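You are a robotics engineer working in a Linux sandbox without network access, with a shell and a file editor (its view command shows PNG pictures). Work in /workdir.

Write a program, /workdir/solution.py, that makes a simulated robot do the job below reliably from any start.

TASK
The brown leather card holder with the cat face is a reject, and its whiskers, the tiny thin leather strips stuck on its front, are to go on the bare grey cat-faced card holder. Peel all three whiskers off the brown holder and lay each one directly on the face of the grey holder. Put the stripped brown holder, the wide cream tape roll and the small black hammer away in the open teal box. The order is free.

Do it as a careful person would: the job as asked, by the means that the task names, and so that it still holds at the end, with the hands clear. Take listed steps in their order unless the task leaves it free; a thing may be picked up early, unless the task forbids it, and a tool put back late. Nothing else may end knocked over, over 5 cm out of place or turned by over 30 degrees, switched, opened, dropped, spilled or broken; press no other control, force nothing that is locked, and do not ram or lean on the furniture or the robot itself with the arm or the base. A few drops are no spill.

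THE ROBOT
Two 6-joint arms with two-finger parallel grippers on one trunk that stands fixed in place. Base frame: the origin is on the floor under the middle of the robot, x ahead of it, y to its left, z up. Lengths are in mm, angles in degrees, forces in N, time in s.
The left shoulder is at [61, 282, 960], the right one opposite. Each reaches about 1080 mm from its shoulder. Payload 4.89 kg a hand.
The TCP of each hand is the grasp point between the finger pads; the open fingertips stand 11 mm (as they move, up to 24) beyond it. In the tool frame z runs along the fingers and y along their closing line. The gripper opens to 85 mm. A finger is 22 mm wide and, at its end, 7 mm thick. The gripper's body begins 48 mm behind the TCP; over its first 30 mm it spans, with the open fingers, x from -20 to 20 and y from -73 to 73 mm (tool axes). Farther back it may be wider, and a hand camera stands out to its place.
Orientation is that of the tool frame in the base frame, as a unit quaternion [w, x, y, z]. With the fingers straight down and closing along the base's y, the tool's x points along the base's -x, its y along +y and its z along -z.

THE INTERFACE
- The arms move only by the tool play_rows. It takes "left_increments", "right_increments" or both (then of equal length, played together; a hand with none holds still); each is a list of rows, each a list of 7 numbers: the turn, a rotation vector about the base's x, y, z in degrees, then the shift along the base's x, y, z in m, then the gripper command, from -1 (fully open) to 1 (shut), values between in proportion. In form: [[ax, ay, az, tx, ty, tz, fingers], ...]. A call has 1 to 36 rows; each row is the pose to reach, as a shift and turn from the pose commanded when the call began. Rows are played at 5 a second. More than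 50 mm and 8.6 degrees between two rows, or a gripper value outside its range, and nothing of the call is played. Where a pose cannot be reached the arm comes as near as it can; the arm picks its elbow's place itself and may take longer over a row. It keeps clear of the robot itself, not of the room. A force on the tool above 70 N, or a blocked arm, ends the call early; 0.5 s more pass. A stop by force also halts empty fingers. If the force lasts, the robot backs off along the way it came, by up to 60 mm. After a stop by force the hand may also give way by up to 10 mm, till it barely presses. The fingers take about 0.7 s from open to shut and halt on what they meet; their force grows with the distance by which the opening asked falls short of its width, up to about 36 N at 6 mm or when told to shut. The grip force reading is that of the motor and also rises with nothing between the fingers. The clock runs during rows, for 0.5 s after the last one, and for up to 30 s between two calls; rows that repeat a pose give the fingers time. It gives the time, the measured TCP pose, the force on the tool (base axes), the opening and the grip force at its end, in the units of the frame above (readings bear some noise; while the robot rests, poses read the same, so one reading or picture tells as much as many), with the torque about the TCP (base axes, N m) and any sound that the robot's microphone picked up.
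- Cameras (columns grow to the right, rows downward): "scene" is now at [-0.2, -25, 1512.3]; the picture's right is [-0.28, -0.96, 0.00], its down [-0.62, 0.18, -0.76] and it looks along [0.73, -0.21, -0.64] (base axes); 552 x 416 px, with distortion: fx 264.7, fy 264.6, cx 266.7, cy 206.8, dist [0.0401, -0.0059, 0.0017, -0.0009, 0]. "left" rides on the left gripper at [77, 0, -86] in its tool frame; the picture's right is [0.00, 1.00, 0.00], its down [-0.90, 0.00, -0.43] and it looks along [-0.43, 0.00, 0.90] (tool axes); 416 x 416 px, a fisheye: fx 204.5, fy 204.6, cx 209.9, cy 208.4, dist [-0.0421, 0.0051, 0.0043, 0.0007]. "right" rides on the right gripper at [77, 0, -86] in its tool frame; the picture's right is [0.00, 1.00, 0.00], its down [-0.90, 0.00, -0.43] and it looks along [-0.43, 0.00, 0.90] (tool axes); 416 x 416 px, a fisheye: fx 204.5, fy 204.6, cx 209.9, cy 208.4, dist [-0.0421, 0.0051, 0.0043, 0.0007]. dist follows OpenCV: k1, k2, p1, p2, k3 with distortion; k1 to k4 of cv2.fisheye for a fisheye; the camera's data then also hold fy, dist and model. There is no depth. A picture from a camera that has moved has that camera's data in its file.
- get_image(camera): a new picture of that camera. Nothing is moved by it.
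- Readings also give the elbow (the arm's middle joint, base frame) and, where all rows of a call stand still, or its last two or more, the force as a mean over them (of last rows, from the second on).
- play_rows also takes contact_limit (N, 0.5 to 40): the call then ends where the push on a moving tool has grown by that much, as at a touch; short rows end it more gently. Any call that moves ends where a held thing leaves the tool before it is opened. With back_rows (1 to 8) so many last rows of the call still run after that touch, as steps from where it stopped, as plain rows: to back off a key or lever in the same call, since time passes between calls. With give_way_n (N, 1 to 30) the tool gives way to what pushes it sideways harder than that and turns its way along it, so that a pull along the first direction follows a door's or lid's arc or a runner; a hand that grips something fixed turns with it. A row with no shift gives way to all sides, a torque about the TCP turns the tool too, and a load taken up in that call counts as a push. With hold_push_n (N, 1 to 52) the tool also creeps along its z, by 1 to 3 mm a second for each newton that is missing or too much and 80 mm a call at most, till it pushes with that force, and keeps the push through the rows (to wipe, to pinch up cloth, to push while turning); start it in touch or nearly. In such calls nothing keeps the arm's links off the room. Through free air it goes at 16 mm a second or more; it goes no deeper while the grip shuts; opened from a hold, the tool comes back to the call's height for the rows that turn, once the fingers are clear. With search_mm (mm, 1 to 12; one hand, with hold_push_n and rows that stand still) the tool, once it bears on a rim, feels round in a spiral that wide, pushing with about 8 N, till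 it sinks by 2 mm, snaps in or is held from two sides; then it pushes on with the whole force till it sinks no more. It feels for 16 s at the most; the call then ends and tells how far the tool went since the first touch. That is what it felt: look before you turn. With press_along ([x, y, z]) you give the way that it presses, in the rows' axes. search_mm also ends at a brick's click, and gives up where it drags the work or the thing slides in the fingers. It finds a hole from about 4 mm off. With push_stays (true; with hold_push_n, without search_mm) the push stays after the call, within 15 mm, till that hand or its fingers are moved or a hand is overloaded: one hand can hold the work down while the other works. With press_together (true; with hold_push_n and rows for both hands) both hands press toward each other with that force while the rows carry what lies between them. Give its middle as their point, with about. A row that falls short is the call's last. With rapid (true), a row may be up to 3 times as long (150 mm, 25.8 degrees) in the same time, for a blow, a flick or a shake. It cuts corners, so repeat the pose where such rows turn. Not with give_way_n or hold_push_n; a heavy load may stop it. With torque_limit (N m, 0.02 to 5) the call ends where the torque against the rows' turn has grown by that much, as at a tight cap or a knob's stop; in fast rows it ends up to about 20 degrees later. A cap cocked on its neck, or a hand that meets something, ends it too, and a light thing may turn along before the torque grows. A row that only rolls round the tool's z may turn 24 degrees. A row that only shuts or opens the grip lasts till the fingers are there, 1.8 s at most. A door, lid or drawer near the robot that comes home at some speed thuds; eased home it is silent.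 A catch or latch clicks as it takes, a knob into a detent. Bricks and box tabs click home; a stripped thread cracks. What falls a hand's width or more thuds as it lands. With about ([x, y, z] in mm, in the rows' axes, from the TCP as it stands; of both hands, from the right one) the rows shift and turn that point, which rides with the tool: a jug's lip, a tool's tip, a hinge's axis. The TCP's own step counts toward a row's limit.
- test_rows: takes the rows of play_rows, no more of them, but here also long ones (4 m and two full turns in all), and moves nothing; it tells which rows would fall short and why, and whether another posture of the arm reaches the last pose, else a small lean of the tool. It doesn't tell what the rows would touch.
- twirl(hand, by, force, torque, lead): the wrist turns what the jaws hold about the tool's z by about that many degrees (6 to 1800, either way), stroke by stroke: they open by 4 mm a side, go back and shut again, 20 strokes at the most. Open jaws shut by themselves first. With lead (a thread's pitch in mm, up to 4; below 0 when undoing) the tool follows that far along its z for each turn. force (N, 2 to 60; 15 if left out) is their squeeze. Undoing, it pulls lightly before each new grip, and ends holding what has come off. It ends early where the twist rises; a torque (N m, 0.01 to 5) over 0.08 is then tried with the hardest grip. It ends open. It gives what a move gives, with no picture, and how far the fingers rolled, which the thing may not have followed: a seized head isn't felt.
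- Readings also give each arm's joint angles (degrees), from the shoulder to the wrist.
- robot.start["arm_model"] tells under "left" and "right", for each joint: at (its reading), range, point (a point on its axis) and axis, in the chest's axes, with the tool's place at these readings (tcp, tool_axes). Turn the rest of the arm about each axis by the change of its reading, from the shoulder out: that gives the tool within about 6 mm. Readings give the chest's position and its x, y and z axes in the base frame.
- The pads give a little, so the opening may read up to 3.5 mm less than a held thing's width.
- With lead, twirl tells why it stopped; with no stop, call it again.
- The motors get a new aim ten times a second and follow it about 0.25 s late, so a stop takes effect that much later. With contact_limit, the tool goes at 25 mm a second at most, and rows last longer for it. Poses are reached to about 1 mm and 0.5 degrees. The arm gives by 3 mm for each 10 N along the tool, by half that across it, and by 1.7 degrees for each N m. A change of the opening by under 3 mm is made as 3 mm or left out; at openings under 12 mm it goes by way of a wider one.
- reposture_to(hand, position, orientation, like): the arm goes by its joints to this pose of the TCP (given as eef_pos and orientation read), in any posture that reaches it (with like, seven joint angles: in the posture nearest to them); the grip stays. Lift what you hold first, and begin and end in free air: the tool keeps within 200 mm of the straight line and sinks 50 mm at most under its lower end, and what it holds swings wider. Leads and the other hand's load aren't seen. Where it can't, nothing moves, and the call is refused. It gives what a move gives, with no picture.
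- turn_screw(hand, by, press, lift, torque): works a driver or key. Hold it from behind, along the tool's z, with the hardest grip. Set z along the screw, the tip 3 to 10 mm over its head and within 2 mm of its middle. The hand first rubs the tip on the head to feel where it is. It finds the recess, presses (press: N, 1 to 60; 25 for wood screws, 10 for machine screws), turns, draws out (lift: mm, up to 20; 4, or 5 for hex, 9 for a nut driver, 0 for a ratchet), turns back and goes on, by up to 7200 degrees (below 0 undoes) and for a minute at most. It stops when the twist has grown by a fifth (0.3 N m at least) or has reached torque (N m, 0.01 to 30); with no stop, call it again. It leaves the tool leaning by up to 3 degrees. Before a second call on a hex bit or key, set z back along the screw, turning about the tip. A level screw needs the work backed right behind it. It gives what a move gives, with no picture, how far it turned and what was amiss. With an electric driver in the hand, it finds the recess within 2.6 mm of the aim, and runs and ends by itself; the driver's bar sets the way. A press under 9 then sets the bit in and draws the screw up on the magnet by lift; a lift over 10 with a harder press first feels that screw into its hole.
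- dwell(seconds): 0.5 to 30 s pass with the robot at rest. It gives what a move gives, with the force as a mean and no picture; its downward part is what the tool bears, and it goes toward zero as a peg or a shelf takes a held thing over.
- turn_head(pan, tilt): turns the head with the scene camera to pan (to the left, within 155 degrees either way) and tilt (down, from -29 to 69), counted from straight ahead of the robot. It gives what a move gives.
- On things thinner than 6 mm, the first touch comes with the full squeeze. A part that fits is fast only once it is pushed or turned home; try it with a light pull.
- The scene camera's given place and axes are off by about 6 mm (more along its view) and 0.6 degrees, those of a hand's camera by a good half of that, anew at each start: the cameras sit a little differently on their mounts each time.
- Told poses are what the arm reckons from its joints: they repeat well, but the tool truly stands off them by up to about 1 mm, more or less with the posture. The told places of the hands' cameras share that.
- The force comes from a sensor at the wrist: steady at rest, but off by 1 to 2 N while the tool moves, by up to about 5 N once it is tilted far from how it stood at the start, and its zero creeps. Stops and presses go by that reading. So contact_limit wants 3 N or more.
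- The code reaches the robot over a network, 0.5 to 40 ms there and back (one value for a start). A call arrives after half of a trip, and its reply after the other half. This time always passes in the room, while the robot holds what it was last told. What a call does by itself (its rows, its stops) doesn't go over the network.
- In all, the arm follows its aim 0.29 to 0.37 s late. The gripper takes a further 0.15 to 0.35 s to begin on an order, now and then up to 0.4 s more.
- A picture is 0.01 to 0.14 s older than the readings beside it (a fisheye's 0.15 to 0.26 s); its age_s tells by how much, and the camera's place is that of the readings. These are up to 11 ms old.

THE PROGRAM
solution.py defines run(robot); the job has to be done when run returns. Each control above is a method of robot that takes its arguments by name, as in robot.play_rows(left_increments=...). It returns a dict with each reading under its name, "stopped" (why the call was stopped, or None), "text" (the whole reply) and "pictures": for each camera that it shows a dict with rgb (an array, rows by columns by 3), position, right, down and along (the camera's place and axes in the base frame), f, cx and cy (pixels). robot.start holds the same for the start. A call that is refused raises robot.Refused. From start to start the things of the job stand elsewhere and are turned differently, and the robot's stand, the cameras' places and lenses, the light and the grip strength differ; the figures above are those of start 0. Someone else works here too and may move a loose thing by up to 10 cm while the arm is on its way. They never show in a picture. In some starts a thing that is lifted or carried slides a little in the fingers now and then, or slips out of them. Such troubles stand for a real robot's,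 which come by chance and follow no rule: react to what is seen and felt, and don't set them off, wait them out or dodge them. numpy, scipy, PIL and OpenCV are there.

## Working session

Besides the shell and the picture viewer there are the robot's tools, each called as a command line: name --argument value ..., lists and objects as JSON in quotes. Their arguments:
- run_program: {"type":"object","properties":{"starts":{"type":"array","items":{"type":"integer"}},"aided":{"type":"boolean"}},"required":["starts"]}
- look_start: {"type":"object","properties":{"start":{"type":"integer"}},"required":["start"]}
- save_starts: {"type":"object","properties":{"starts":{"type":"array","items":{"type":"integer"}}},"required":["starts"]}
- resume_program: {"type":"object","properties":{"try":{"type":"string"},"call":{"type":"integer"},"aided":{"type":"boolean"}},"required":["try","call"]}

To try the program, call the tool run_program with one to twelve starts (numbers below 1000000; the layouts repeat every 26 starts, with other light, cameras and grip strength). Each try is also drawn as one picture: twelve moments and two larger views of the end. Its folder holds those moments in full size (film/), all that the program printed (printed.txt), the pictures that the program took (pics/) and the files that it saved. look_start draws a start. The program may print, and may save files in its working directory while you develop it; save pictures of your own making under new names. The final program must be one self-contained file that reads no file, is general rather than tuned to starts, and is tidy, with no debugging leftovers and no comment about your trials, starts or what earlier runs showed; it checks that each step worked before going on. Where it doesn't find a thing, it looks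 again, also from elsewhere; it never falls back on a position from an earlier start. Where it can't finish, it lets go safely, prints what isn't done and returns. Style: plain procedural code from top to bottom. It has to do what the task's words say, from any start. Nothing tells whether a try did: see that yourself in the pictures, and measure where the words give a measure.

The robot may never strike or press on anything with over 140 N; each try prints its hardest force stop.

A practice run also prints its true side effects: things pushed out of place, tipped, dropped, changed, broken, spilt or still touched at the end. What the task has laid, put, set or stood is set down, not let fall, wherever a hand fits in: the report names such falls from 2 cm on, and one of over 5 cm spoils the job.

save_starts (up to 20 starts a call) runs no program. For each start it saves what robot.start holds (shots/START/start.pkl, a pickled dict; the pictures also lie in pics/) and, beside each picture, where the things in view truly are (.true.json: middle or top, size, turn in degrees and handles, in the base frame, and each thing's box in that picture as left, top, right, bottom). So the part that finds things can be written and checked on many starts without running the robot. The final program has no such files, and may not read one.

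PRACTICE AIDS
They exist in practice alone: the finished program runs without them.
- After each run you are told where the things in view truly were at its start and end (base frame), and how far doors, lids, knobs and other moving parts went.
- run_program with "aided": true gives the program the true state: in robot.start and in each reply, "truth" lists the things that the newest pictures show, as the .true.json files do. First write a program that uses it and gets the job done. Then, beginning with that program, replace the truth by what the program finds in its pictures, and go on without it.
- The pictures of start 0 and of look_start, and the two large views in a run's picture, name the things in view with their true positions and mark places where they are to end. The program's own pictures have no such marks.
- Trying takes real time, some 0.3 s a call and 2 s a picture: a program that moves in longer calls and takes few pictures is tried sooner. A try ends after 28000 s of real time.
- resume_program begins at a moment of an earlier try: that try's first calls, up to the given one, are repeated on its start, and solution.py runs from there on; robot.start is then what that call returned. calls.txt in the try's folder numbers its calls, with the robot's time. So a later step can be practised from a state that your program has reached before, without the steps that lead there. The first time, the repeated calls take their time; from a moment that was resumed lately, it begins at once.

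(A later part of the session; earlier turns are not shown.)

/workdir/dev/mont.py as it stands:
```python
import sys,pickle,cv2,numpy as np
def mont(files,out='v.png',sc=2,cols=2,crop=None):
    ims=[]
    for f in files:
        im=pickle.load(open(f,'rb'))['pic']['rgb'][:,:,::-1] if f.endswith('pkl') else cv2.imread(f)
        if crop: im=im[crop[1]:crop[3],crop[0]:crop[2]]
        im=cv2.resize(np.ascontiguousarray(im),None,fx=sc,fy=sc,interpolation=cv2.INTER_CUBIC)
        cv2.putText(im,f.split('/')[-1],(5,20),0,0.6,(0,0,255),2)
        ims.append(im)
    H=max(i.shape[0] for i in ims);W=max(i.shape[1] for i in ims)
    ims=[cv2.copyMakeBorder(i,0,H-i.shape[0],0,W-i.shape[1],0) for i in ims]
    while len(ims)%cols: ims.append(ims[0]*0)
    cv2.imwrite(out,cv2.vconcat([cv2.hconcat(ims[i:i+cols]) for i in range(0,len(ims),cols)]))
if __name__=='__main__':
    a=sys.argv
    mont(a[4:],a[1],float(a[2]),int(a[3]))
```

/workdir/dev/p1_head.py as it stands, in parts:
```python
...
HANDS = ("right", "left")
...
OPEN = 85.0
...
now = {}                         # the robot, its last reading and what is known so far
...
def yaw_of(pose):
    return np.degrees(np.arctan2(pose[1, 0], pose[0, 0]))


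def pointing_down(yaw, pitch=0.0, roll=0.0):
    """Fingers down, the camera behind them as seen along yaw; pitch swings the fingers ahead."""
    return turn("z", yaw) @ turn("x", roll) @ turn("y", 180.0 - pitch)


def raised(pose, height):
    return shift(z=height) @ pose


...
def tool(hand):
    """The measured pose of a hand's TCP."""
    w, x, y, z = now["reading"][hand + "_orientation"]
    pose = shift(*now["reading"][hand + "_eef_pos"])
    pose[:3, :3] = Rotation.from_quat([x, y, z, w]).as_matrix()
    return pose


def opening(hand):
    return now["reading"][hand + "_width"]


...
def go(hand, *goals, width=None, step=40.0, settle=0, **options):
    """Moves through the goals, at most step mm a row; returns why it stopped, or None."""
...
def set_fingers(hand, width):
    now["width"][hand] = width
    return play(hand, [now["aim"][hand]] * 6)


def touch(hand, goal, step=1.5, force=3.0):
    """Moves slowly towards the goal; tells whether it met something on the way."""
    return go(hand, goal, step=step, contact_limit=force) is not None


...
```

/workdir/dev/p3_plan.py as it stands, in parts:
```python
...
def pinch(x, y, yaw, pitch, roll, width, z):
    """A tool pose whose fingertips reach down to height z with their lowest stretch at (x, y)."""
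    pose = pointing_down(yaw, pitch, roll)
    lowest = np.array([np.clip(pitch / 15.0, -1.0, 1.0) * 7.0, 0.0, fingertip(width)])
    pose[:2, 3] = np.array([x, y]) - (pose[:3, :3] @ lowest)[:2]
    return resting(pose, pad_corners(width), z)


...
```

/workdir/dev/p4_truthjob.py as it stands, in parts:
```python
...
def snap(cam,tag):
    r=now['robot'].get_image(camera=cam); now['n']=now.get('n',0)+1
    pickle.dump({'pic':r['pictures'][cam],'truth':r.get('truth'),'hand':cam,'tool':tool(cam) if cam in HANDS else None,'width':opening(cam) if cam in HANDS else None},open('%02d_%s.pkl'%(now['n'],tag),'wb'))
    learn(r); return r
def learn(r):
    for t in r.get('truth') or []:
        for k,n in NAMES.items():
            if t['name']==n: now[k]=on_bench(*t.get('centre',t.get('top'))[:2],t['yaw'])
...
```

run_program --starts '[8,20]' --aided true

```text
start 8: the program ran to its end; ended at 161 s after 80 calls; force stops 0; side effects: none; picture: runs/007_start8/film.png
truly, at the start (base frame, mm): cat card holder middle [650.0, -84.0, 753.0], turned -59.0 degrees; brown cat holder middle [538.0, 43.0, 753.0], turned -45.0 degrees; double-sided tape roll middle [703.0, 72.0, 762.0], turned -45.0 degrees; small hammer middle [823.0, -310.0, 758.0], turned -135.0 degrees; folded leather liner sheet middle [614.0, 307.0, 759.0], its own corners [[375.0, 333.0, 758.0], [377.0, 330.0, 757.0], [593.0, 545.0, 757.0], [591.0, 548.0, 759.0]], 52% lying open; folded faux leather middle [626.0, 302.0, 758.0], its own corners [[494.0, 222.0, 761.0], [376.0, 328.0, 754.0], [593.0, 545.0, 755.0], [590.0, 548.0, 761.0]], 59% lying open; faux leather sheet middle [624.0, 307.0, 753.0], its own corners [[391.0, 338.0, 753.0], [651.0, 65.0, 753.0], [858.0,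 281.0, 753.0], [596.0, 542.0, 753.0]], 100% lying open; faux leather sheet middle [625.0, 305.0, 751.0], its own corners [[392.0, 338.0, 751.0], [651.0, 61.0, 751.0], [859.0, 279.0, 751.0], [596.0, 542.0, 751.0]], 100% lying open; leather offcut middle [431.0, 178.0, 751.0], turned -45.0 degrees; leather offcut middle [428.0, 167.0, 752.0], turned -45.0 degrees; leather offcut middle [416.0, 150.0, 752.0], turned -45.0 degrees; leather offcut middle [412.0, 166.0, 752.0], turned -45.0 degrees; leather offcut middle [392.0, 152.0, 750.0], turned -45.0 degrees; leather offcut middle [386.0, 209.0, 751.0], turned -45.0 degrees; leather offcut middle [375.0, 174.0, 751.0], turned -45.0 degrees; leather sliver middle [378.0, 117.0, 750.0], turned -45.0 degrees
truly, at the end (base frame, mm): cat card holder middle [650.0, -84.0, 753.0], turned -59.0 degrees; brown cat holder middle [562.0, 28.0, 753.0], turned -76.0 degrees; gift box top [801.0, -46.0, 754.0], turned -45.0 degrees; double-sided tape roll middle [803.0, -59.0, 763.0], turned -119.0 degrees; small hammer middle [810.0, -44.0, 804.0], turned -2.0 degrees; gift box middle [801.0, -46.0, 798.0], turned -45.0 degrees; thread spool middle [922.0, -114.0, 774.0], turned -77.0 degrees; leather patch middle [926.0, 12.0, 756.0], turned -30.0 degrees; leather thread caddy middle [928.0, -124.0, 781.0], turned -45.0 degrees; six-prong pricking iron middle [925.0, -152.0, 768.0], turned 41.0 degrees; pattern sheet middle [1031.0, -94.0, 750.0], its own corners [[988.0, -142.0, 752.0], [1062.0, -151.0, 750.0], [1074.0, -46.0, 750.0], [1000.0, -38.0, 750.0]], 100% lying open; memo pad middle [1038.0, -102.0, 754.0], turned 1.0 degrees; tape liner scrap middle [771.0, -197.0, 750.0], turned -25.0 degrees; order note middle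 [1005.0, -179.0, 751.0], its own corners [[941.0, -175.0, 750.0], [1023.0, -241.0, 750.0], [1069.0, -183.0, 750.0], [987.0, -118.0, 754.0]], 100% lying open; table drawer middle [704.0, -106.0, 651.0], slid to 0.0 (shut 0.0, open 280.0); leather key fob middle [1056.0, -313.0, 753.0], turned -37.0 degrees
truly, parts that move: table drawer slides from 0 (shut) to 280 (open) mm: 0 at the start, 0 to 0 on the way, 0 at the end
120.0 6 [754.0, 784.0]
      gift box [803.0, -46.0, 798.0] -45.0 0 [750.0, 847.0]
      leather nose [643.0, -88.0, 755.0] -59.0 0 [754.0, 755.0]
   open [802.6, -22.7, 794.5] [-0.1, 0.1, 0.1] [-0.02, 0.0, -0.01] 15.9 0.0 117.9 
   out [802.7, -22.6, 913.3] [-0.4, 0.1, 0.0] [0.01, -0.05, -0.02] 15.9 0.1 120.2 
      cat card holder [650.0, -84.0, 753.0] -59.0 0 [750.0, 757.0]
      brown cat holder [562.0, 28.0, 753.0] -76.0 0 [750.0, 757.0]
      gift box [803.0, -46.0, 754.0] -45.0 None None
      double-sided tape roll [803.0, -59.0, 763.0] -119.0 0 [754.0, 773.0]
      small hammer [823.0, -310.0, 758.0] -135.0 0 [749.0, 767.0]
      gift box [803.0, -46.0, 798.0] -45.0 0 [750.0, 847.0]
hammer right pick tilt 30.000000000000004 [-14.   0.  28.]
   hover [832.6, -300.2, 827.5] [-0.3, 0.6, 0.2] [-0.1, -0.03, -0.06] 37.6 0.0 131.9 
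   down [832.5, -300.1, 776.8] [-0.1, 0.7, -0.3] [-0.08, -0.01, -0.03] 37.6 0.0 136.0 False
   shut [832.5, -300.1, 776.7] [-0.3, 0.9, -0.2] [-0.16, 0.02, -0.06] 12.0 41.5 138.4 
   lift [832.6, -299.9, 802.1] [-0.6, 0.4, -2.2] [-0.02, -0.09, -0.06] 12.0 41.8 140.5 
      small hammer [823.0, -309.0, 783.0] -135.0 0 [774.0, 792.0]
      leather nose [643.0, -88.0, 755.0] -59.0 0 [754.0, 755.0]
   weigh [832.7, -299.9, 802.6] [-0.8, 0.6, -2.4] [-0.04, -0.13, -0.08] 12.0 42.2 141.6 
   top [792.7, -46.0, 927.2] [0.1, 0.5, -1.6] [-0.07, 0.01, -0.01] 12.0 41.8 148.2 
      small hammer [815.0, -47.0, 921.0] 0.0 39 [864.0, 979.0]
      gift box [803.0, -46.0, 798.0] -45.0 0 [750.0, 847.0]
      leather nose [643.0, -88.0, 755.0] -59.0 0 [754.0, 755.0]
planned [793.2 -46.  812.3] 10.000000000000012 [821.6 -46.  800. ] 40.0
   in [793.2, -46.2, 831.9] [-0.1, 0.0, -0.4] [0.0, 0.04, 0.0] 12.0 42.1 154.7 True
      small hammer [816.0, -47.0, 826.0] 0.0 39 [769.0, 883.0]
      gift box [803.0, -46.0, 798.0] -45.0 0 [750.0, 847.0]
      leather nose [643.0, -88.0, 755.0] -59.0 0 [754.0, 755.0]
   open [793.2, -46.2, 832.0] [-0.3, -0.1, 0.7] [0.02, -0.03, 0.0] 28.4 0.0 157.0 
   out [793.0, -46.1, 927.7] [-0.2, 0.4, -0.3] [-0.05, -0.02, -0.02] 28.4 0.1 159.1 
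      cat card holder [650.0, -84.0, 753.0] -59.0 0 [750.0, 757.0]
      brown cat holder [562.0, 28.0, 753.0] -76.0 0 [750.0, 757.0]
      gift box [801.0, -46.0, 754.0] -45.0 None None
      double-sided tape roll [803.0, -59.0, 763.0] -119.0 0 [754.0, 773.0]
      small hammer [810.0, -44.0, 804.0] -2.0 35 [751.0, 857.0]
      gift box [801.0, -46.0, 798.0] -45.0 0 [750.0, 847.0]

start 20: the program ran to its end; ended at 171 s after 84 calls; force stops 0; side effects: none; picture: runs/007_start20/film.png
truly, at the start (base frame, mm): cat card holder middle [827.0, -49.0, 753.0], turned -59.0 degrees; brown cat holder middle [715.0, 79.0, 753.0], turned -45.0 degrees; double-sided tape roll middle [879.0, 108.0, 762.0], turned -45.0 degrees; small hammer middle [1040.0, -286.0, 758.0], turned -157.0 degrees; tape liner scrap middle [531.0, 225.0, 752.0], turned -45.0 degrees; leather offcut middle [552.0, 209.0, 751.0], turned -45.0 degrees; thread wisp middle [530.0, 216.0, 750.0], turned -45.0 degrees; leather offcut middle [569.0, 188.0, 750.0], turned -45.0 degrees; leather offcut middle [589.0, 201.0, 752.0], turned -45.0 degrees; leather offcut middle [593.0, 185.0, 752.0], turned -45.0 degrees; leather offcut middle [563.0, 244.0, 751.0], turned -45.0 degrees; leather offcut middle [604.0, 203.0, 752.0], turned -45.0 degrees; folded leather liner sheet middle [790.0, 343.0, 759.0], its own corners [[552.0, 368.0, 758.0], [554.0, 365.0, 757.0], [770.0, 581.0, 757.0], [767.0, 583.0, 759.0]], 52% lying open; folded faux leather middle [803.0, 338.0, 758.0], its own corners [[671.0, 258.0, 761.0], [553.0, 364.0, 754.0], [770.0, 581.0, 755.0], [767.0, 583.0, 761.0]], 59% lying open; faux leather sheet middle [801.0, 342.0, 753.0], its own corners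 [[568.0, 373.0, 753.0], [828.0, 101.0, 753.0], [1034.0, 316.0, 753.0], [773.0, 578.0, 753.0]], 100% lying open; faux leather sheet middle [801.0, 341.0, 751.0], its own corners [[569.0, 374.0, 751.0], [828.0, 97.0, 751.0], [1036.0, 314.0, 751.0], [773.0, 578.0, 751.0]], 100% lying open
truly, at the end (base frame, mm): cat card holder middle [827.0, -49.0, 753.0], turned -59.0 degrees; brown cat holder middle [969.0, 1.0, 757.0], turned -136.0 degrees; gift box top [961.0, 2.0, 754.0], turned -134.0 degrees; double-sided tape roll middle [988.0, 3.0, 769.0], turned 9.0 degrees; small hammer middle [971.0, 2.0, 799.0], turned 1.0 degrees; gift box middle [961.0, 2.0, 798.0], turned -134.0 degrees; leather nose middle [820.0, -53.0, 755.0], turned -59.0 degrees; thread spool middle [1098.0, -79.0, 774.0], turned -77.0 degrees; six-prong pricking iron middle [1102.0, -117.0, 768.0], turned 41.0 degrees; leather thread caddy middle [1105.0, -89.0, 781.0], turned -45.0 degrees; leather patch middle [1103.0, 47.0, 756.0], turned -30.0 degrees; table drawer middle [881.0, -70.0, 651.0], slid to 0.0 (shut 0.0, open 280.0); order note middle [1182.0, -144.0, 751.0], its own corners [[1118.0, -140.0, 750.0], [1200.0, -206.0, 750.0], [1246.0, -148.0, 750.0], [1164.0, -82.0, 754.0]], 100% lying open; pattern sheet middle [1208.0, -59.0, 750.0], its own corners [[1165.0, -107.0, 752.0], [1238.0, -115.0, 750.0], [1250.0, -11.0, 750.0], [1177.0, -2.0, 750.0]], 100% lying open; memo pad middle [1215.0, -67.0, 754.0], turned 1.0 degrees; leather crumb middle [635.0, 173.0, 750.0], turned -45.0 degrees
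truly, parts that move: table drawer slides from 0 (shut) to 280 (open) mm: 0 at the start, 0 to 0 on the way, 0 at the end
 [750.0, 847.0]
      brown nose [961.0, 7.0, 759.0] -135.0 0 [758.0, 759.0]
   open [982.5, -12.8, 818.9] [2.2, -0.2, 1.9] [-0.02, 0.36, 0.03] 16.0 0.1 124.0 
   out [982.4, -12.8, 937.7] [2.1, -0.2, 1.6] [-0.02, 0.33, -0.01] 16.0 0.0 126.3 
      cat card holder [827.0, -49.0, 753.0] -59.0 0 [750.0, 757.0]
      brown cat holder [966.0, 1.0, 757.0] -135.0 0 [754.0, 761.0]
      gift box [962.0, 2.0, 754.0] -134.0 None None
      double-sided tape roll [974.0, 7.0, 769.0] 18.0 2 [758.0, 781.0]
      small hammer [1040.0, -286.0, 758.0] -157.0 0 [749.0, 767.0]
      gift box [962.0, 2.0, 798.0] -134.0 0 [750.0, 847.0]
      leather nose [820.0, -53.0, 755.0] -59.0 0 [754.0, 755.0]
hammer right pick tilt 23.19669195696379 [27. -5. 30.]
   hover [1012.9, -291.5, 830.7] [1.6, -0.2, 1.6] [0.03, 0.28, -0.01] 38.1 0.1 140.6 
   down [1013.1, -291.3, 781.1] [1.8, -0.6, 1.2] [0.06, 0.27, 0.01] 38.1 0.1 144.5 False
   shut [1013.1, -291.2, 781.3] [2.2, -0.7, 1.6] [0.09, 0.17, 0.01] 15.0 37.6 147.0 
   lift [1013.1, -291.4, 805.5] [1.6, -0.5, -0.8] [0.04, 0.29, -0.01] 15.0 38.4 149.0 
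      small hammer [1040.0, -285.0, 782.0] -157.0 0 [774.0, 791.0]
   weigh [1013.1, -291.4, 805.6] [1.5, -0.4, -0.7] [0.03, 0.29, -0.01] 15.0 38.3 150.1 
   top [963.6, -3.3, 967.0] [2.8, 0.3, 0.1] [-0.12, 0.39, 0.0] 15.0 37.7 157.6 
      gift box [962.0, 2.0, 754.0] -134.0 None None
      small hammer [965.0, 1.0, 931.0] 1.0 52 [863.0, 999.0]
      gift box [962.0, 2.0, 798.0] -134.0 0 [750.0, 847.0]
      brown nose [961.0, 7.0, 759.0] -135.0 0 [758.0, 759.0]
      leather nose [820.0, -53.0, 755.0] -59.0 0 [754.0, 755.0]
planned [963.8  -3.3 851.5] 33.34188638631452 [971.    2.2 811.8] 52.0
   in [963.7, -3.3, 857.5] [2.7, 0.3, 0.2] [-0.11, 0.4, 0.0] 15.0 38.4 164.8 True
      small hammer [964.0, 1.0, 823.0] 1.0 48 [757.0, 889.0]
      gift box [962.0, 2.0, 798.0] -134.0 0 [750.0, 847.0]
   open [963.7, -3.3, 857.5] [2.3, 0.7, 1.6] [-0.14, 0.36, -0.04] 27.9 0.1 167.1 
   out [963.6, -3.2, 966.4] [3.0, 0.2, 1.3] [-0.07, 0.42, -0.01] 27.9 0.1 169.4 
      cat card holder [827.0, -49.0, 753.0] -59.0 0 [750.0, 757.0]
      brown cat holder [969.0, 1.0, 757.0] -136.0 0 [754.0, 761.0]
      gift box [961.0, 2.0, 754.0] -134.0 None None
      double-sided tape roll [988.0, 3.0, 769.0] 9.0 3 [757.0, 782.0]
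      small hammer [971.0, 2.0, 799.0] 1.0 29 [751.0, 848.0]
      gift box [961.0, 2.0, 798.0] -134.0 0 [750.0, 847.0]
      leather nose [820.0, -53.0, 755.0] -59.0 0 [754.0, 755.0]
```

```bash
cd /workdir; for R in $(ls -d runs/* | tail -2); do echo $R; cat $R/printed.txt | sed 's/\.0\b//g' | cut -c1-170; done
```

```text
runs/007_start20
   survey [830.4, -22.2, 943.6] [0.1, -0.5, 0.5] [0.05, 0.01, -0.01] 85.3 0.2 6 
   survey [773.6, 65.7, 943.9] [0, 0, 0.1] [0.01, -0.01, -0.01] 85.3 0.1 12.1 
   survey [831.8, 42, 944.7] [1.6, 0.2, 1.1] [-0.08, 0.25, -0.01] 85.3 0.1 15.6 
   close [745.6, 109.6, 790.2] [2.1, 0.3, 2.3] [-0.14, 0.33, 0.05] 85.3 0.1 18.9 
   close [745.8, 48.2, 789.7] [1.5, -1.5, 0.8] [0.21, 0.21, 0.04] 85.3 0.1 23.4 
   close [684.3, 109.6, 790.3] [0.4, 1.4, -0.1] [-0.18, 0.06, 0.07] 85.3 0.2 31.2 
   close [676.1, 41.9, 790.3] [-0.4, -0.6, -1] [0, 0.01, 0.03] 85.3 0 41.3 
      crooked brown whisker [721, 47, 756] 3 0 [754, 758]
      brown whisker [699, 98, 756] -67 0 [754, 758]
      brown whisker [685, 84, 756] 157 0 [754, 758]
      brown cat holder [715, 79, 753] -45 0 [750, 757]
      brown nose [710, 74, 755] -45 0 [754, 755]
      leather nose [820, -53, 755] -59 0 [754, 755]
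brown right pick tilt 21.999999999999996 [-40.  -0.  19.]
   hover [687.2, 107, 818.3] [1.3, -1.1, 0.4] [0.14, 0.16, 0.01] 85.3 0.1 55.2 
   down [687, 106.9, 768.5] [1.1, -0.4, 0.5] [0.05, 0.14, 0] 85.3 0.2 59.1 False
   shut [687.1, 107.9, 772.8] [-0.3, -1.7, 8.6] [0.32, -0.05, 0.02] 59.2 37.6 61.5 
   lift [687.1, 107, 793.2] [1, -1, -0.3] [0.12, 0.11, 0] 59.2 38 63.6 
      brown cat holder [722, 79, 774] -48 1 [770, 778]
      brown nose [717, 74, 775] -48 1 [775, 776]
   weigh [687.1, 107, 793.1] [1, -0.8, 0.1] [0.11, 0.13, -0.01] 59.2 37.1 64.6 
   top [958.9, -1.2, 950.6] [2, 0.8, 0.7] [-0.14, 0.25, 0] 59.2 37.3 70.5 
      brown cat holder [953, -15, 904] -139 50 [861, 947]
      gift box [962, 2, 754] -134 None None
      brown nose [947, -10, 905] -139 50 [901, 909]
      gift box [962, 2, 798] -134 0 [750, 847]
      leather nose [820, -53, 755] -59 0 [754, 755]
planned [958.9  -1.2 835.7] 27.999999999999996 [950.9  -9.5 793.1] 50
   in [959.1, -0.8, 842.2] [2.2, 0.9, 1.4] [-0.18, 0.32, 0.02] 59.2 37.5 77.6 True
      brown cat holder [953, -15, 796] -139 49 [754, 839]
      gift box [962, 2, 798] -134 0 [750, 847]
      leather nose [820, -53, 755] -59 0 [754, 755]
   open [959.1, -0.8, 842.3] [2, 0.9, 1.6] [-0.19, 0.3, 0] 84.7 0 80.1 
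   out [958.3, -1.8, 951] [2.1, 0.4, 0.9] [-0.09, 0.28, 0.01] 84.7 0.1 82.3 
      cat card holder [827, -49, 753] -59 0 [750, 757]
      brown cat holder [966, 1, 757] -135 0 [754, 761]
      gift box [962, 2, 754] -134 None None
      double-sided tape roll [879, 108, 762] -45 3 [750, 774]
      small hammer [1040, -286, 758] -157 0 [749, 767]
      gift box [962, 2, 798] -134 0 [750, 847]
      leather nose [820, -53, 755] -59 0 [754, 755]
tape right pick tilt 30.000000000000004 [ 15. -39.  32.]
   hover [862, 69.6, 832.1] [1.9, -0.4, 1.2] [0.05, 0.29, 0] 22.1 0.2 93.4 
   down [862.2, 69.5, 782.7] [2.1, -1.4, 1.1] [0.19, 0.3, 0.06] 22.1 0.1 97.3 False
   shut [862.3, 69.4, 782.7] [2, -1.2, 1.3] [0.15, 0.31, 0.04] 7.1 37.8 99.8 
   lift [862.2, 69.1, 807.1] [1.8, -0.5, -0.1] [0.04, 0.22, -0.02] 7.1 37.5 101.8 
      double-sided tape roll [879, 106, 788] -46 5 [774, 803]
      brown nose [961, 7, 759] -135 0 [758, 759]
      leather nose [820, -53, 755] -59 0 [754, 755]
   weigh [862.2, 69.1, 807] [1.8, -0.7, 0.2] [0.06, 0.24, -0.02] 7.1 36.7 102.9 
   top [982.2, -12.3, 938.3] [2.2, -0.3, 1.8] [-0.03, 0.4, 0.01] 7.1 37.8 114.4 
      gift box [962, 2, 754] -134 None None
      double-sided tape roll [966, 13, 905] 16 20 [876, 933]
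      gift box [962, 2, 798] -134 0 [750, 847]
planned [982.5 -12.5 822.1] 37.70655419373305 [968.9   9.2 776.4] 24
   in [982.5, -12.8, 818.9] [2.3, -0.4, 1.5] [-0.01, 0.35, 0.04] 7.1 37.2 121.8 False
      gift box [962, 2, 754] -134 None None
      double-sided tape roll [967, 12, 785] 16 20 [757, 814]
      gift box [962, 2, 798] -134 0 [750, 847]
      brown nose [961, 7, 759] -135 0 [758, 759]
   open [982.5, -12.8, 818.9] [2.2, -0.2, 1.9] [-0.02, 0.36, 0.03] 16 0.1 124 
   out [982.4, -12.8, 937.7] [2.1, -0.2, 1.6] [-0.02, 0.33, -0.01] 16 0 126.3 
      cat card holder [827, -49, 753] -59 0 [750, 757]
      brown cat holder [966, 1, 757] -135 0 [754, 761]
      gift box [962, 2, 754] -134 None None
      double-sided tape roll [974, 7, 769] 18 2 [758, 781]
      small hammer [1040, -286, 758] -157 0 [749, 767]
      gift box [962, 2, 798] -134 0 [750, 847]
      leather nose [820, -53, 755] -59 0 [754, 755]
hammer right pick tilt 23.19669195696379 [27. -5. 30.]
   hover [1012.9, -291.5, 830.7] [1.6, -0.2, 1.6] [0.03, 0.28, -0.01] 38.1 0.1 140.6 
   down [1013.1, -291.3, 781.1] [1.8, -0.6, 1.2] [0.06, 0.27, 0.01] 38.1 0.1 144.5 False
   shut [1013.1, -291.2, 781.3] [2.2, -0.7, 1.6] [0.09, 0.17, 0.01] 15 37.6 147 
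   lift [1013.1, -291.4, 805.5] [1.6, -0.5, -0.8] [0.04, 0.29, -0.01] 15 38.4 149 
      small hammer [1040, -285, 782] -157 0 [774, 791]
   weigh [1013.1, -291.4, 805.6] [1.5, -0.4, -0.7] [0.03, 0.29, -0.01] 15 38.3 150.1 
   top [963.6, -3.3, 967] [2.8, 0.3, 0.1] [-0.12, 0.39, 0] 15 37.7 157.6 
      gift box [962, 2, 754] -134 None None
      small hammer [965, 1, 931] 1 52 [863, 999]
      gift box [962, 2, 798] -134 0 [750, 847]
      brown nose [961, 7, 759] -135 0 [758, 759]
      leather nose [820, -53, 755] -59 0 [754, 755]
planned [963.8  -3.3 851.5] 33.34188638631452 [971.    2.2 811.8] 52
   in [963.7, -3.3, 857.5] [2.7, 0.3, 0.2] [-0.11, 0.4, 0] 15 38.4 164.8 True
      small hammer [964, 1, 823] 1 48 [757, 889]
      gift box [962, 2, 798] -134 0 [750, 847]
   open [963.7, -3.3, 857.5] [2.3, 0.7, 1.6] [-0.14, 0.36, -0.04] 27.9 0.1 167.1 
   out [963.6, -3.2, 966.4] [3, 0.2, 1.3] [-0.07, 0.42, -0.01] 27.9 0.1 169.4 
      cat card holder [827, -49, 753] -59 0 [750, 757]
      brown cat holder [969, 1, 757] -136 0 [754, 761]
      gift box [961, 2, 754] -134 None None
      double-sided tape roll [988, 3, 769] 9 3 [757, 782]
      small hammer [971, 2, 799] 1 29 [751, 848]
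      gift box [961, 2, 798] -134 0 [750, 847]
      leather nose [820, -53, 755] -59 0 [754, 755]
runs/007_start8
   survey [690.9, -38.5, 943.8] [-0.4, 0.2, 0.6] [-0.04, -0.06, 0] 85.2 0.1 5.8 
   survey [643, 63, 944.2] [0, -0.4, 0.1] [0.08, -0.02, -0.01] 85.2 0 12 
   survey [654.8, 6, 945.2] [-0.7, 1.6, -0.1] [-0.21, -0.07, -0.11] 85.2 0 15.6 
   close [568.8, 74.1, 790.4] [-0.6, 0.6, 0.2] [-0.09, -0.06, -0.06] 85.2 0 19 
   close [568.9, 12.2, 790.4] [0.4, 0.4, 0.2] [-0.04, 0.09, -0.05] 85.2 0 23.5 
   close [507.6, 73.9, 790.2] [-1.3, 0, 0.2] [-0.03, -0.22, -0.05] 85.2 0.1 31.4 
   close [507.5, 12.2, 790.7] [0.5, -1.3, 0.7] [0.2, 0.01, -0.09] 85.2 0.1 41.6 
      crooked brown whisker [544, 11, 756] 3 0 [754, 758]
      brown whisker [522, 63, 756] -67 0 [754, 758]
      brown whisker [508, 49, 756] 157 0 [754, 758]
      brown cat holder [538, 43, 753] -45 0 [750, 757]
      brown nose [533, 38, 755] -45 0 [754, 755]
      leather nose [643, -88, 755] -59 0 [754, 755]
brown right pick tilt 44.00000000000001 [-46.   0.  19.]
   hover [505.4, 75.4, 819] [0.6, 0.8, -0.1] [-0.06, 0.09, -0.13] 85.2 0.1 56.1 
   down [505.4, 75.3, 769] [1.4, 0, 0.1] [0.02, 0.19, -0.13] 85.2 0.1 60.1 False
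   shut [504.4, 77, 774.5] [-3.8, -1.2, 13.7] [-0.1, 0.22, -0.16] 0 31.8 63.5 
   lift [505.6, 75.6, 784.9] [0.7, -0.1, -0.2] [0.01, 0.09, -0.09] 0 33.6 64.7 stopped in row 4 (right hand): the held thing left the tool; the comma
      brown cat holder [562, 28, 753] -76 0 [750, 757]
      brown nose [554, 26, 755] -76 0 [754, 755]
   weigh [505.6, 75.6, 785] [1, 0.3, -0.4] [-0.04, 0.1, -0.14] 0 34 65.8 
   top [779.3, -22.9, 944.2] [-0.2, 0.3, 0.1] [-0.06, -0.03, -0.01] 0 34 70.7 
      brown cat holder [562, 28, 753] -76 0 [750, 757]
      gift box [803, -46, 754] -45 None None
      gift box [803, -46, 798] -45 0 [750, 847]
planned [779.8 -22.8 828.9] 6.000000000000026 [797.3 -40.3 785.4] 38
   in [779.2, -22.9, 824.8] [-0.1, -0.4, 0.3] [0.07, -0.01, -0.01] 0 33.5 78.1 False
      brown cat holder [562, 28, 753] -76 0 [750, 757]
      gift box [803, -46, 754] -45 None None
      gift box [803, -46, 798] -45 0 [750, 847]
   open [779.2, -22.9, 825] [-0.5, 0, 0.3] [0.02, -0.06, 0] 85.2 0.1 81 
   out [779.8, -22.8, 944.1] [-0.2, 0.2, 0.1] [-0.01, -0.04, -0.02] 85.2 0.1 83.3 
      cat card holder [650, -84, 753] -59 0 [750, 757]
      brown cat holder [562, 28, 753] -76 0 [750, 757]
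      gift box [803, -46, 754] -45 None None
      double-sided tape roll [703, 72, 762] -45 3 [750, 774]
      small hammer [823, -310, 758] -135 0 [749, 767]
      gift box [803, -46, 798] -45 0 [750, 847]
tape right pick tilt 0 [-36. -21.  31.]
   hover [663, 82.5, 831.5] [-0.3, -0.2, 0.5] [0.03, -0.05, 0.01] 21.6 0.1 94.2 
   down [663.3, 82.7, 784.1] [-0.1, 0, 2.4] [0.01, 0.02, 0.01] 21.6 0.5 98.3 True
   shut [663.3, 82.7, 784.1] [-0.6, 0.1, 0.6] [0, -0.06, 0.01] 6.8 41.4 100.6 
   lift [663.3, 82.5, 808.7] [0.2, 0.4, -0.5] [-0.05, 0.04, -0.02] 6.8 40.6 102.7 
      double-sided tape roll [702, 72, 787] -45 1 [776, 798]
      brown nose [554, 26, 755] -76 0 [754, 755]
      leather nose [643, -88, 755] -59 0 [754, 755]
   weigh [663.3, 82.5, 808.7] [0, 0, -0.5] [0, 0, -0.02] 6.8 41.2 103.8 
   top [802.3, -22.7, 913.1] [-0.8, 0.4, -0.2] [-0.07, -0.11, -0.02] 6.4 40.6 108.1 
      gift box [803, -46, 754] -45 None None
      double-sided tape roll [803, -60, 888] -120 6 [873, 903]
      gift box [803, -46, 798] -45 0 [750, 847]
      leather nose [643, -88, 755] -59 0 [754, 755]
planned [803.  -22.4 798.7] 6.000000000000026 [803.  -60.1 763.1] 6
   in [802.6, -22.7, 794.5] [0.1, -0.1, -0.5] [0.03, 0.01, 0] 6.4 41.1 115.5 False
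      gift box [803, -46, 754] -45 None None
      double-sided tape roll [803, -60, 769] -120 6 [754, 784]
      gift box [803, -46, 798] -45 0 [750, 847]
      leather nose [643, -88, 755] -59 0 [754, 755]
   open [802.6, -22.7, 794.5] [-0.1, 0.1, 0.1] [-0.02, 0, -0.01] 15.9 0 117.9 
   out [802.7, -22.6, 913.3] [-0.4, 0.1, 0] [0.01, -0.05, -0.02] 15.9 0.1 120.2 
      cat card holder [650, -84, 753] -59 0 [750, 757]
      brown cat holder [562, 28, 753] -76 0 [750, 757]
      gift box [803, -46, 754] -45 None None
      double-sided tape roll [803, -59, 763] -119 0 [754, 773]
      small hammer [823, -310, 758] -135 0 [749, 767]
      gift box [803, -46, 798] -45 0 [750, 847]
hammer right pick tilt 30.000000000000004 [-14.   0.  28.]
   hover [832.6, -300.2, 827.5] [-0.3, 0.6, 0.2] [-0.1, -0.03, -0.06] 37.6 0 131.9 
   down [832.5, -300.1, 776.8] [-0.1, 0.7, -0.3] [-0.08, -0.01, -0.03] 37.6 0 136 False
   shut [832.5, -300.1, 776.7] [-0.3, 0.9, -0.2] [-0.16, 0.02, -0.06] 12 41.5 138.4 
   lift [832.6, -299.9, 802.1] [-0.6, 0.4, -2.2] [-0.02, -0.09, -0.06] 12 41.8 140.5 
      small hammer [823, -309, 783] -135 0 [774, 792]
      leather nose [643, -88, 755] -59 0 [754, 755]
   weigh [832.7, -299.9, 802.6] [-0.8, 0.6, -2.4] [-0.04, -0.13, -0.08] 12 42.2 141.6 
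   top [792.7, -46, 927.2] [0.1, 0.5, -1.6] [-0.07, 0.01, -0.01] 12 41.8 148.2 
      small hammer [815, -47, 921] 0 39 [864, 979]
      gift box [803, -46, 798] -45 0 [750, 847]
      leather nose [643, -88, 755] -59 0 [754, 755]
planned [793.2 -46.  812.3] 10.000000000000012 [821.6 -46.  800. ] 40
   in [793.2, -46.2, 831.9] [-0.1, 0, -0.4] [0, 0.04, 0] 12 42.1 154.7 True
      small hammer [816, -47, 826] 0 39 [769, 883]
      gift box [803, -46, 798] -45 0 [750, 847]
      leather nose [643, -88, 755] -59 0 [754, 755]
   open [793.2, -46.2, 832] [-0.3, -0.1, 0.7] [0.02, -0.03, 0] 28.4 0 157 
   out [793, -46.1, 927.7] [-0.2, 0.4, -0.3] [-0.05, -0.02, -0.02] 28.4 0.1 159.1 
      cat card holder [650, -84, 753] -59 0 [750, 757]
      brown cat holder [562, 28, 753] -76 0 [750, 757]
      gift box [801, -46, 754] -45 None None
      double-sided tape roll [803, -59, 763] -119 0 [754, 773]
      small hammer [810, -44, 804] -2 35 [751, 857]
      gift box [801, -46, 798] -45 0 [750, 847]
```

```bash
cd /workdir; cat > dev/e5.py <<'EOF'

import time
def truth(name):
    return [t for t in now['reading'].get('truth') or [] if t['name']==name][0]
def run(robot):
    now.update(robot=robot,reading=robot.start,calibrated=set(),width={h:OPEN for h in HANDS})
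    now['aim']={h:tool(h) for h in HANDS}
    learn(robot.start); hand='left'
    log=open('log.txt','w')
    t0=time.time()
    go(hand,raised(now['brown'],100)@pointing_down(0)); t1=time.time(); snap(hand,'a'); print('times',t1-t0,time.time()-t1,file=log)
    for x,y,pitch,wopen,push,wshut in [(0,0,0,85,2,0),(-41,0,0,85,2,0),(-30,0,0,85,2,0),(-36,-8,0,68,2,0),(-36,-8,20,68,2,0),(-36,-8,20,68,2,52),(-41,0,20,82,2,68),(-30,-8,35,68,2,52)]:
        learn(now['reading']); B=now['brown']; t0=time.time(); s0=now['reading']['time_s']
        pick=B@pinch(x,y,0,pitch,0,wopen,0)
        go(hand,raised(pick,25),width=wopen,settle=2);go(hand,raised(pick,9));touch(hand,raised(pick,-3))
        z0=tool(hand)[2,3]-pick[2,3]
        if y: go(hand,raised(now['aim'][hand],1.5))
        else: go(hand,raised(now['aim'][hand],2.5))
        set_fingers(hand,wshut); r=now['reading']; a=(round(tool(hand)[2,3]-pick[2,3],1),r[hand+'_wrist_force'],opening(hand),r[hand+'_grip_force'])
        p0=tool(hand)
        s=go(hand,raised(p0,15),step=4,settle=2); t=truth('brown cat holder')
        print((x,y,pitch,wopen,wshut),'touch',round(z0,1),'shut',a,'lift',opening(hand),(s or '')[:50],np.round(np.linalg.inv(B)@[*t['centre'],1],1)[:3],round(t['yaw']-yaw_of(B)),t['tilt'],'real',round(time.time()-t0),'sim',round(r['time_s']-s0),file=log,flush=True)
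        touch(hand,raised(p0,-2),step=3); set_fingers(hand,wopen); go(hand,raised(p0,25),step=10)
EOF
cat dev/p1_head.py dev/p3_plan.py dev/p4_truthjob.py dev/e5.py > solution.py
```

```text
(no output)
```

run_program --starts '[18]' --aided true

```text
start 18: the program ran to its end; ended at 126 s after 74 calls; force stops 0; side effects: none; picture: runs/008_start18/film.png
truly, at the start (base frame, mm): cat card holder middle [685.0, 22.0, 753.0], turned -59.0 degrees; brown cat holder middle [574.0, 150.0, 753.0], turned -45.0 degrees; double-sided tape roll middle [738.0, 178.0, 762.0], turned -45.0 degrees; small hammer middle [891.0, -159.0, 758.0], turned -77.0 degrees; leather offcut middle [463.0, 274.0, 752.0], turned -45.0 degrees; leather offcut middle [451.0, 256.0, 752.0], turned -45.0 degrees; leather offcut middle [447.0, 272.0, 752.0], turned -45.0 degrees; leather offcut middle [428.0, 258.0, 750.0], turned -45.0 degrees; leather offcut middle [410.0, 280.0, 751.0], turned -45.0 degrees; leather offcut middle [422.0, 315.0, 751.0], turned -45.0 degrees; thread wisp middle [389.0, 287.0, 750.0], turned -45.0 degrees; tape liner scrap middle [390.0, 296.0, 752.0], turned -45.0 degrees; leather offcut middle [388.0, 307.0, 751.0], turned -45.0 degrees
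truly, at the end (base frame, mm): crooked brown whisker middle [608.0, 140.0, 756.0], turned -1.0 degrees; cat card holder middle [685.0, 22.0, 753.0], turned -59.0 degrees; brown whisker middle [589.0, 193.0, 756.0], turned -71.0 degrees; brown whisker middle [575.0, 180.0, 756.0], turned 153.0 degrees; brown cat holder middle [604.0, 172.0, 753.0], turned -49.0 degrees; double-sided tape roll middle [738.0, 178.0, 762.0], turned -45.0 degrees; small hammer middle [891.0, -159.0, 758.0], turned -77.0 degrees; brown nose middle [599.0, 167.0, 755.0], turned -49.0 degrees; tape liner scrap middle [468.0, 254.0, 751.0], turned -44.0 degrees; leather offcut middle [463.0, 274.0, 752.0], turned -45.0 degrees; leather offcut middle [451.0, 256.0, 752.0], turned -45.0 degrees; leather offcut middle [466.0, 284.0, 751.0], turned -45.0 degrees; leather sliver middle [446.0, 258.0, 755.0], turned -45.0 degrees; leather offcut middle [447.0, 272.0, 752.0], turned -45.0 degrees; leather offcut middle [428.0, 258.0, 750.0], turned -45.0 degrees; leather sliver middle [419.0, 215.0, 750.0], turned -45.0 degrees
```

```bash
cd /workdir; R=$(ls -d runs/* | tail -1); cat $R/log.txt | sed 's/np.float64//g'; python3 dev/mont.py v.png 1.0 4 runs/007_start20/{08,09,10,11,12,13}*.pkl runs/007_start20/*tape_done.pkl runs/007_start20/*hammer_top.pkl  runs/007_start20/*hammer_done.pkl runs/007_start8/*{tape_hover,tape_top,hammer_done}.pkl 
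```

```text
times 5.53573203086853 1.8592753410339355
(0, 0, 0, 85, 0) touch -0.5 shut ((8.4), [-3.6, -4.1, 13.3], 59.2, 20.1) lift 59.2  [-0.7  7.8 12. ] 1 1 real 26 sim 8
(-41, 0, 0, 85, 0) touch -0.5 shut ((8.5), [-2.6, -2.8, 13.8], 59.2, 20.5) lift 59.2  [ 0.   7.1 12. ] -1 0 real 28 sim 8
(-30, 0, 0, 85, 0) touch -0.3 shut ((8.1), [-2.9, -3.8, 13.3], 58.9, 17.6) lift 58.9  [-0.8  7.8 12. ] 0 1 real 26 sim 9
(-36, -8, 0, 68, 0) touch 0.1 shut ((3.6), [0.7, 0.2, 3.1], 59.2, 21.0) lift 59.2  [ 0.7 -0.7 19. ] -1 1 real 42 sim 8
(-36, -8, 20, 68, 0) touch 0.7 shut ((3.0), [-1.5, -0.6, 3.8], 58.9, 20.5) lift 58.9  [-0. -0. 19.] -1 0 real 35 sim 8
(-36, -8, 20, 68, 52) touch 0.3 shut ((2.7), [-1.0, -0.8, 2.6], 58.9, 12.9) lift 58.9  [ 1.4  0.  18. ] -1 1 real 35 sim 8
(-41, 0, 20, 82, 68) touch 3.1 shut ((4.9), [-1.1, -0.5, -0.1], 68.5, 0.1) lift 68.5  [0.6 3.6 3. ] -2 0 real 50 sim 7
(-30, -8, 35, 68, 52) touch 0.8 shut ((2.9), [-1.9, -2.0, 4.4], 58.9, 12.7) lift 58.9  [ 0.8 -0.7 18. ] 0 0 real 43 sim 8
```

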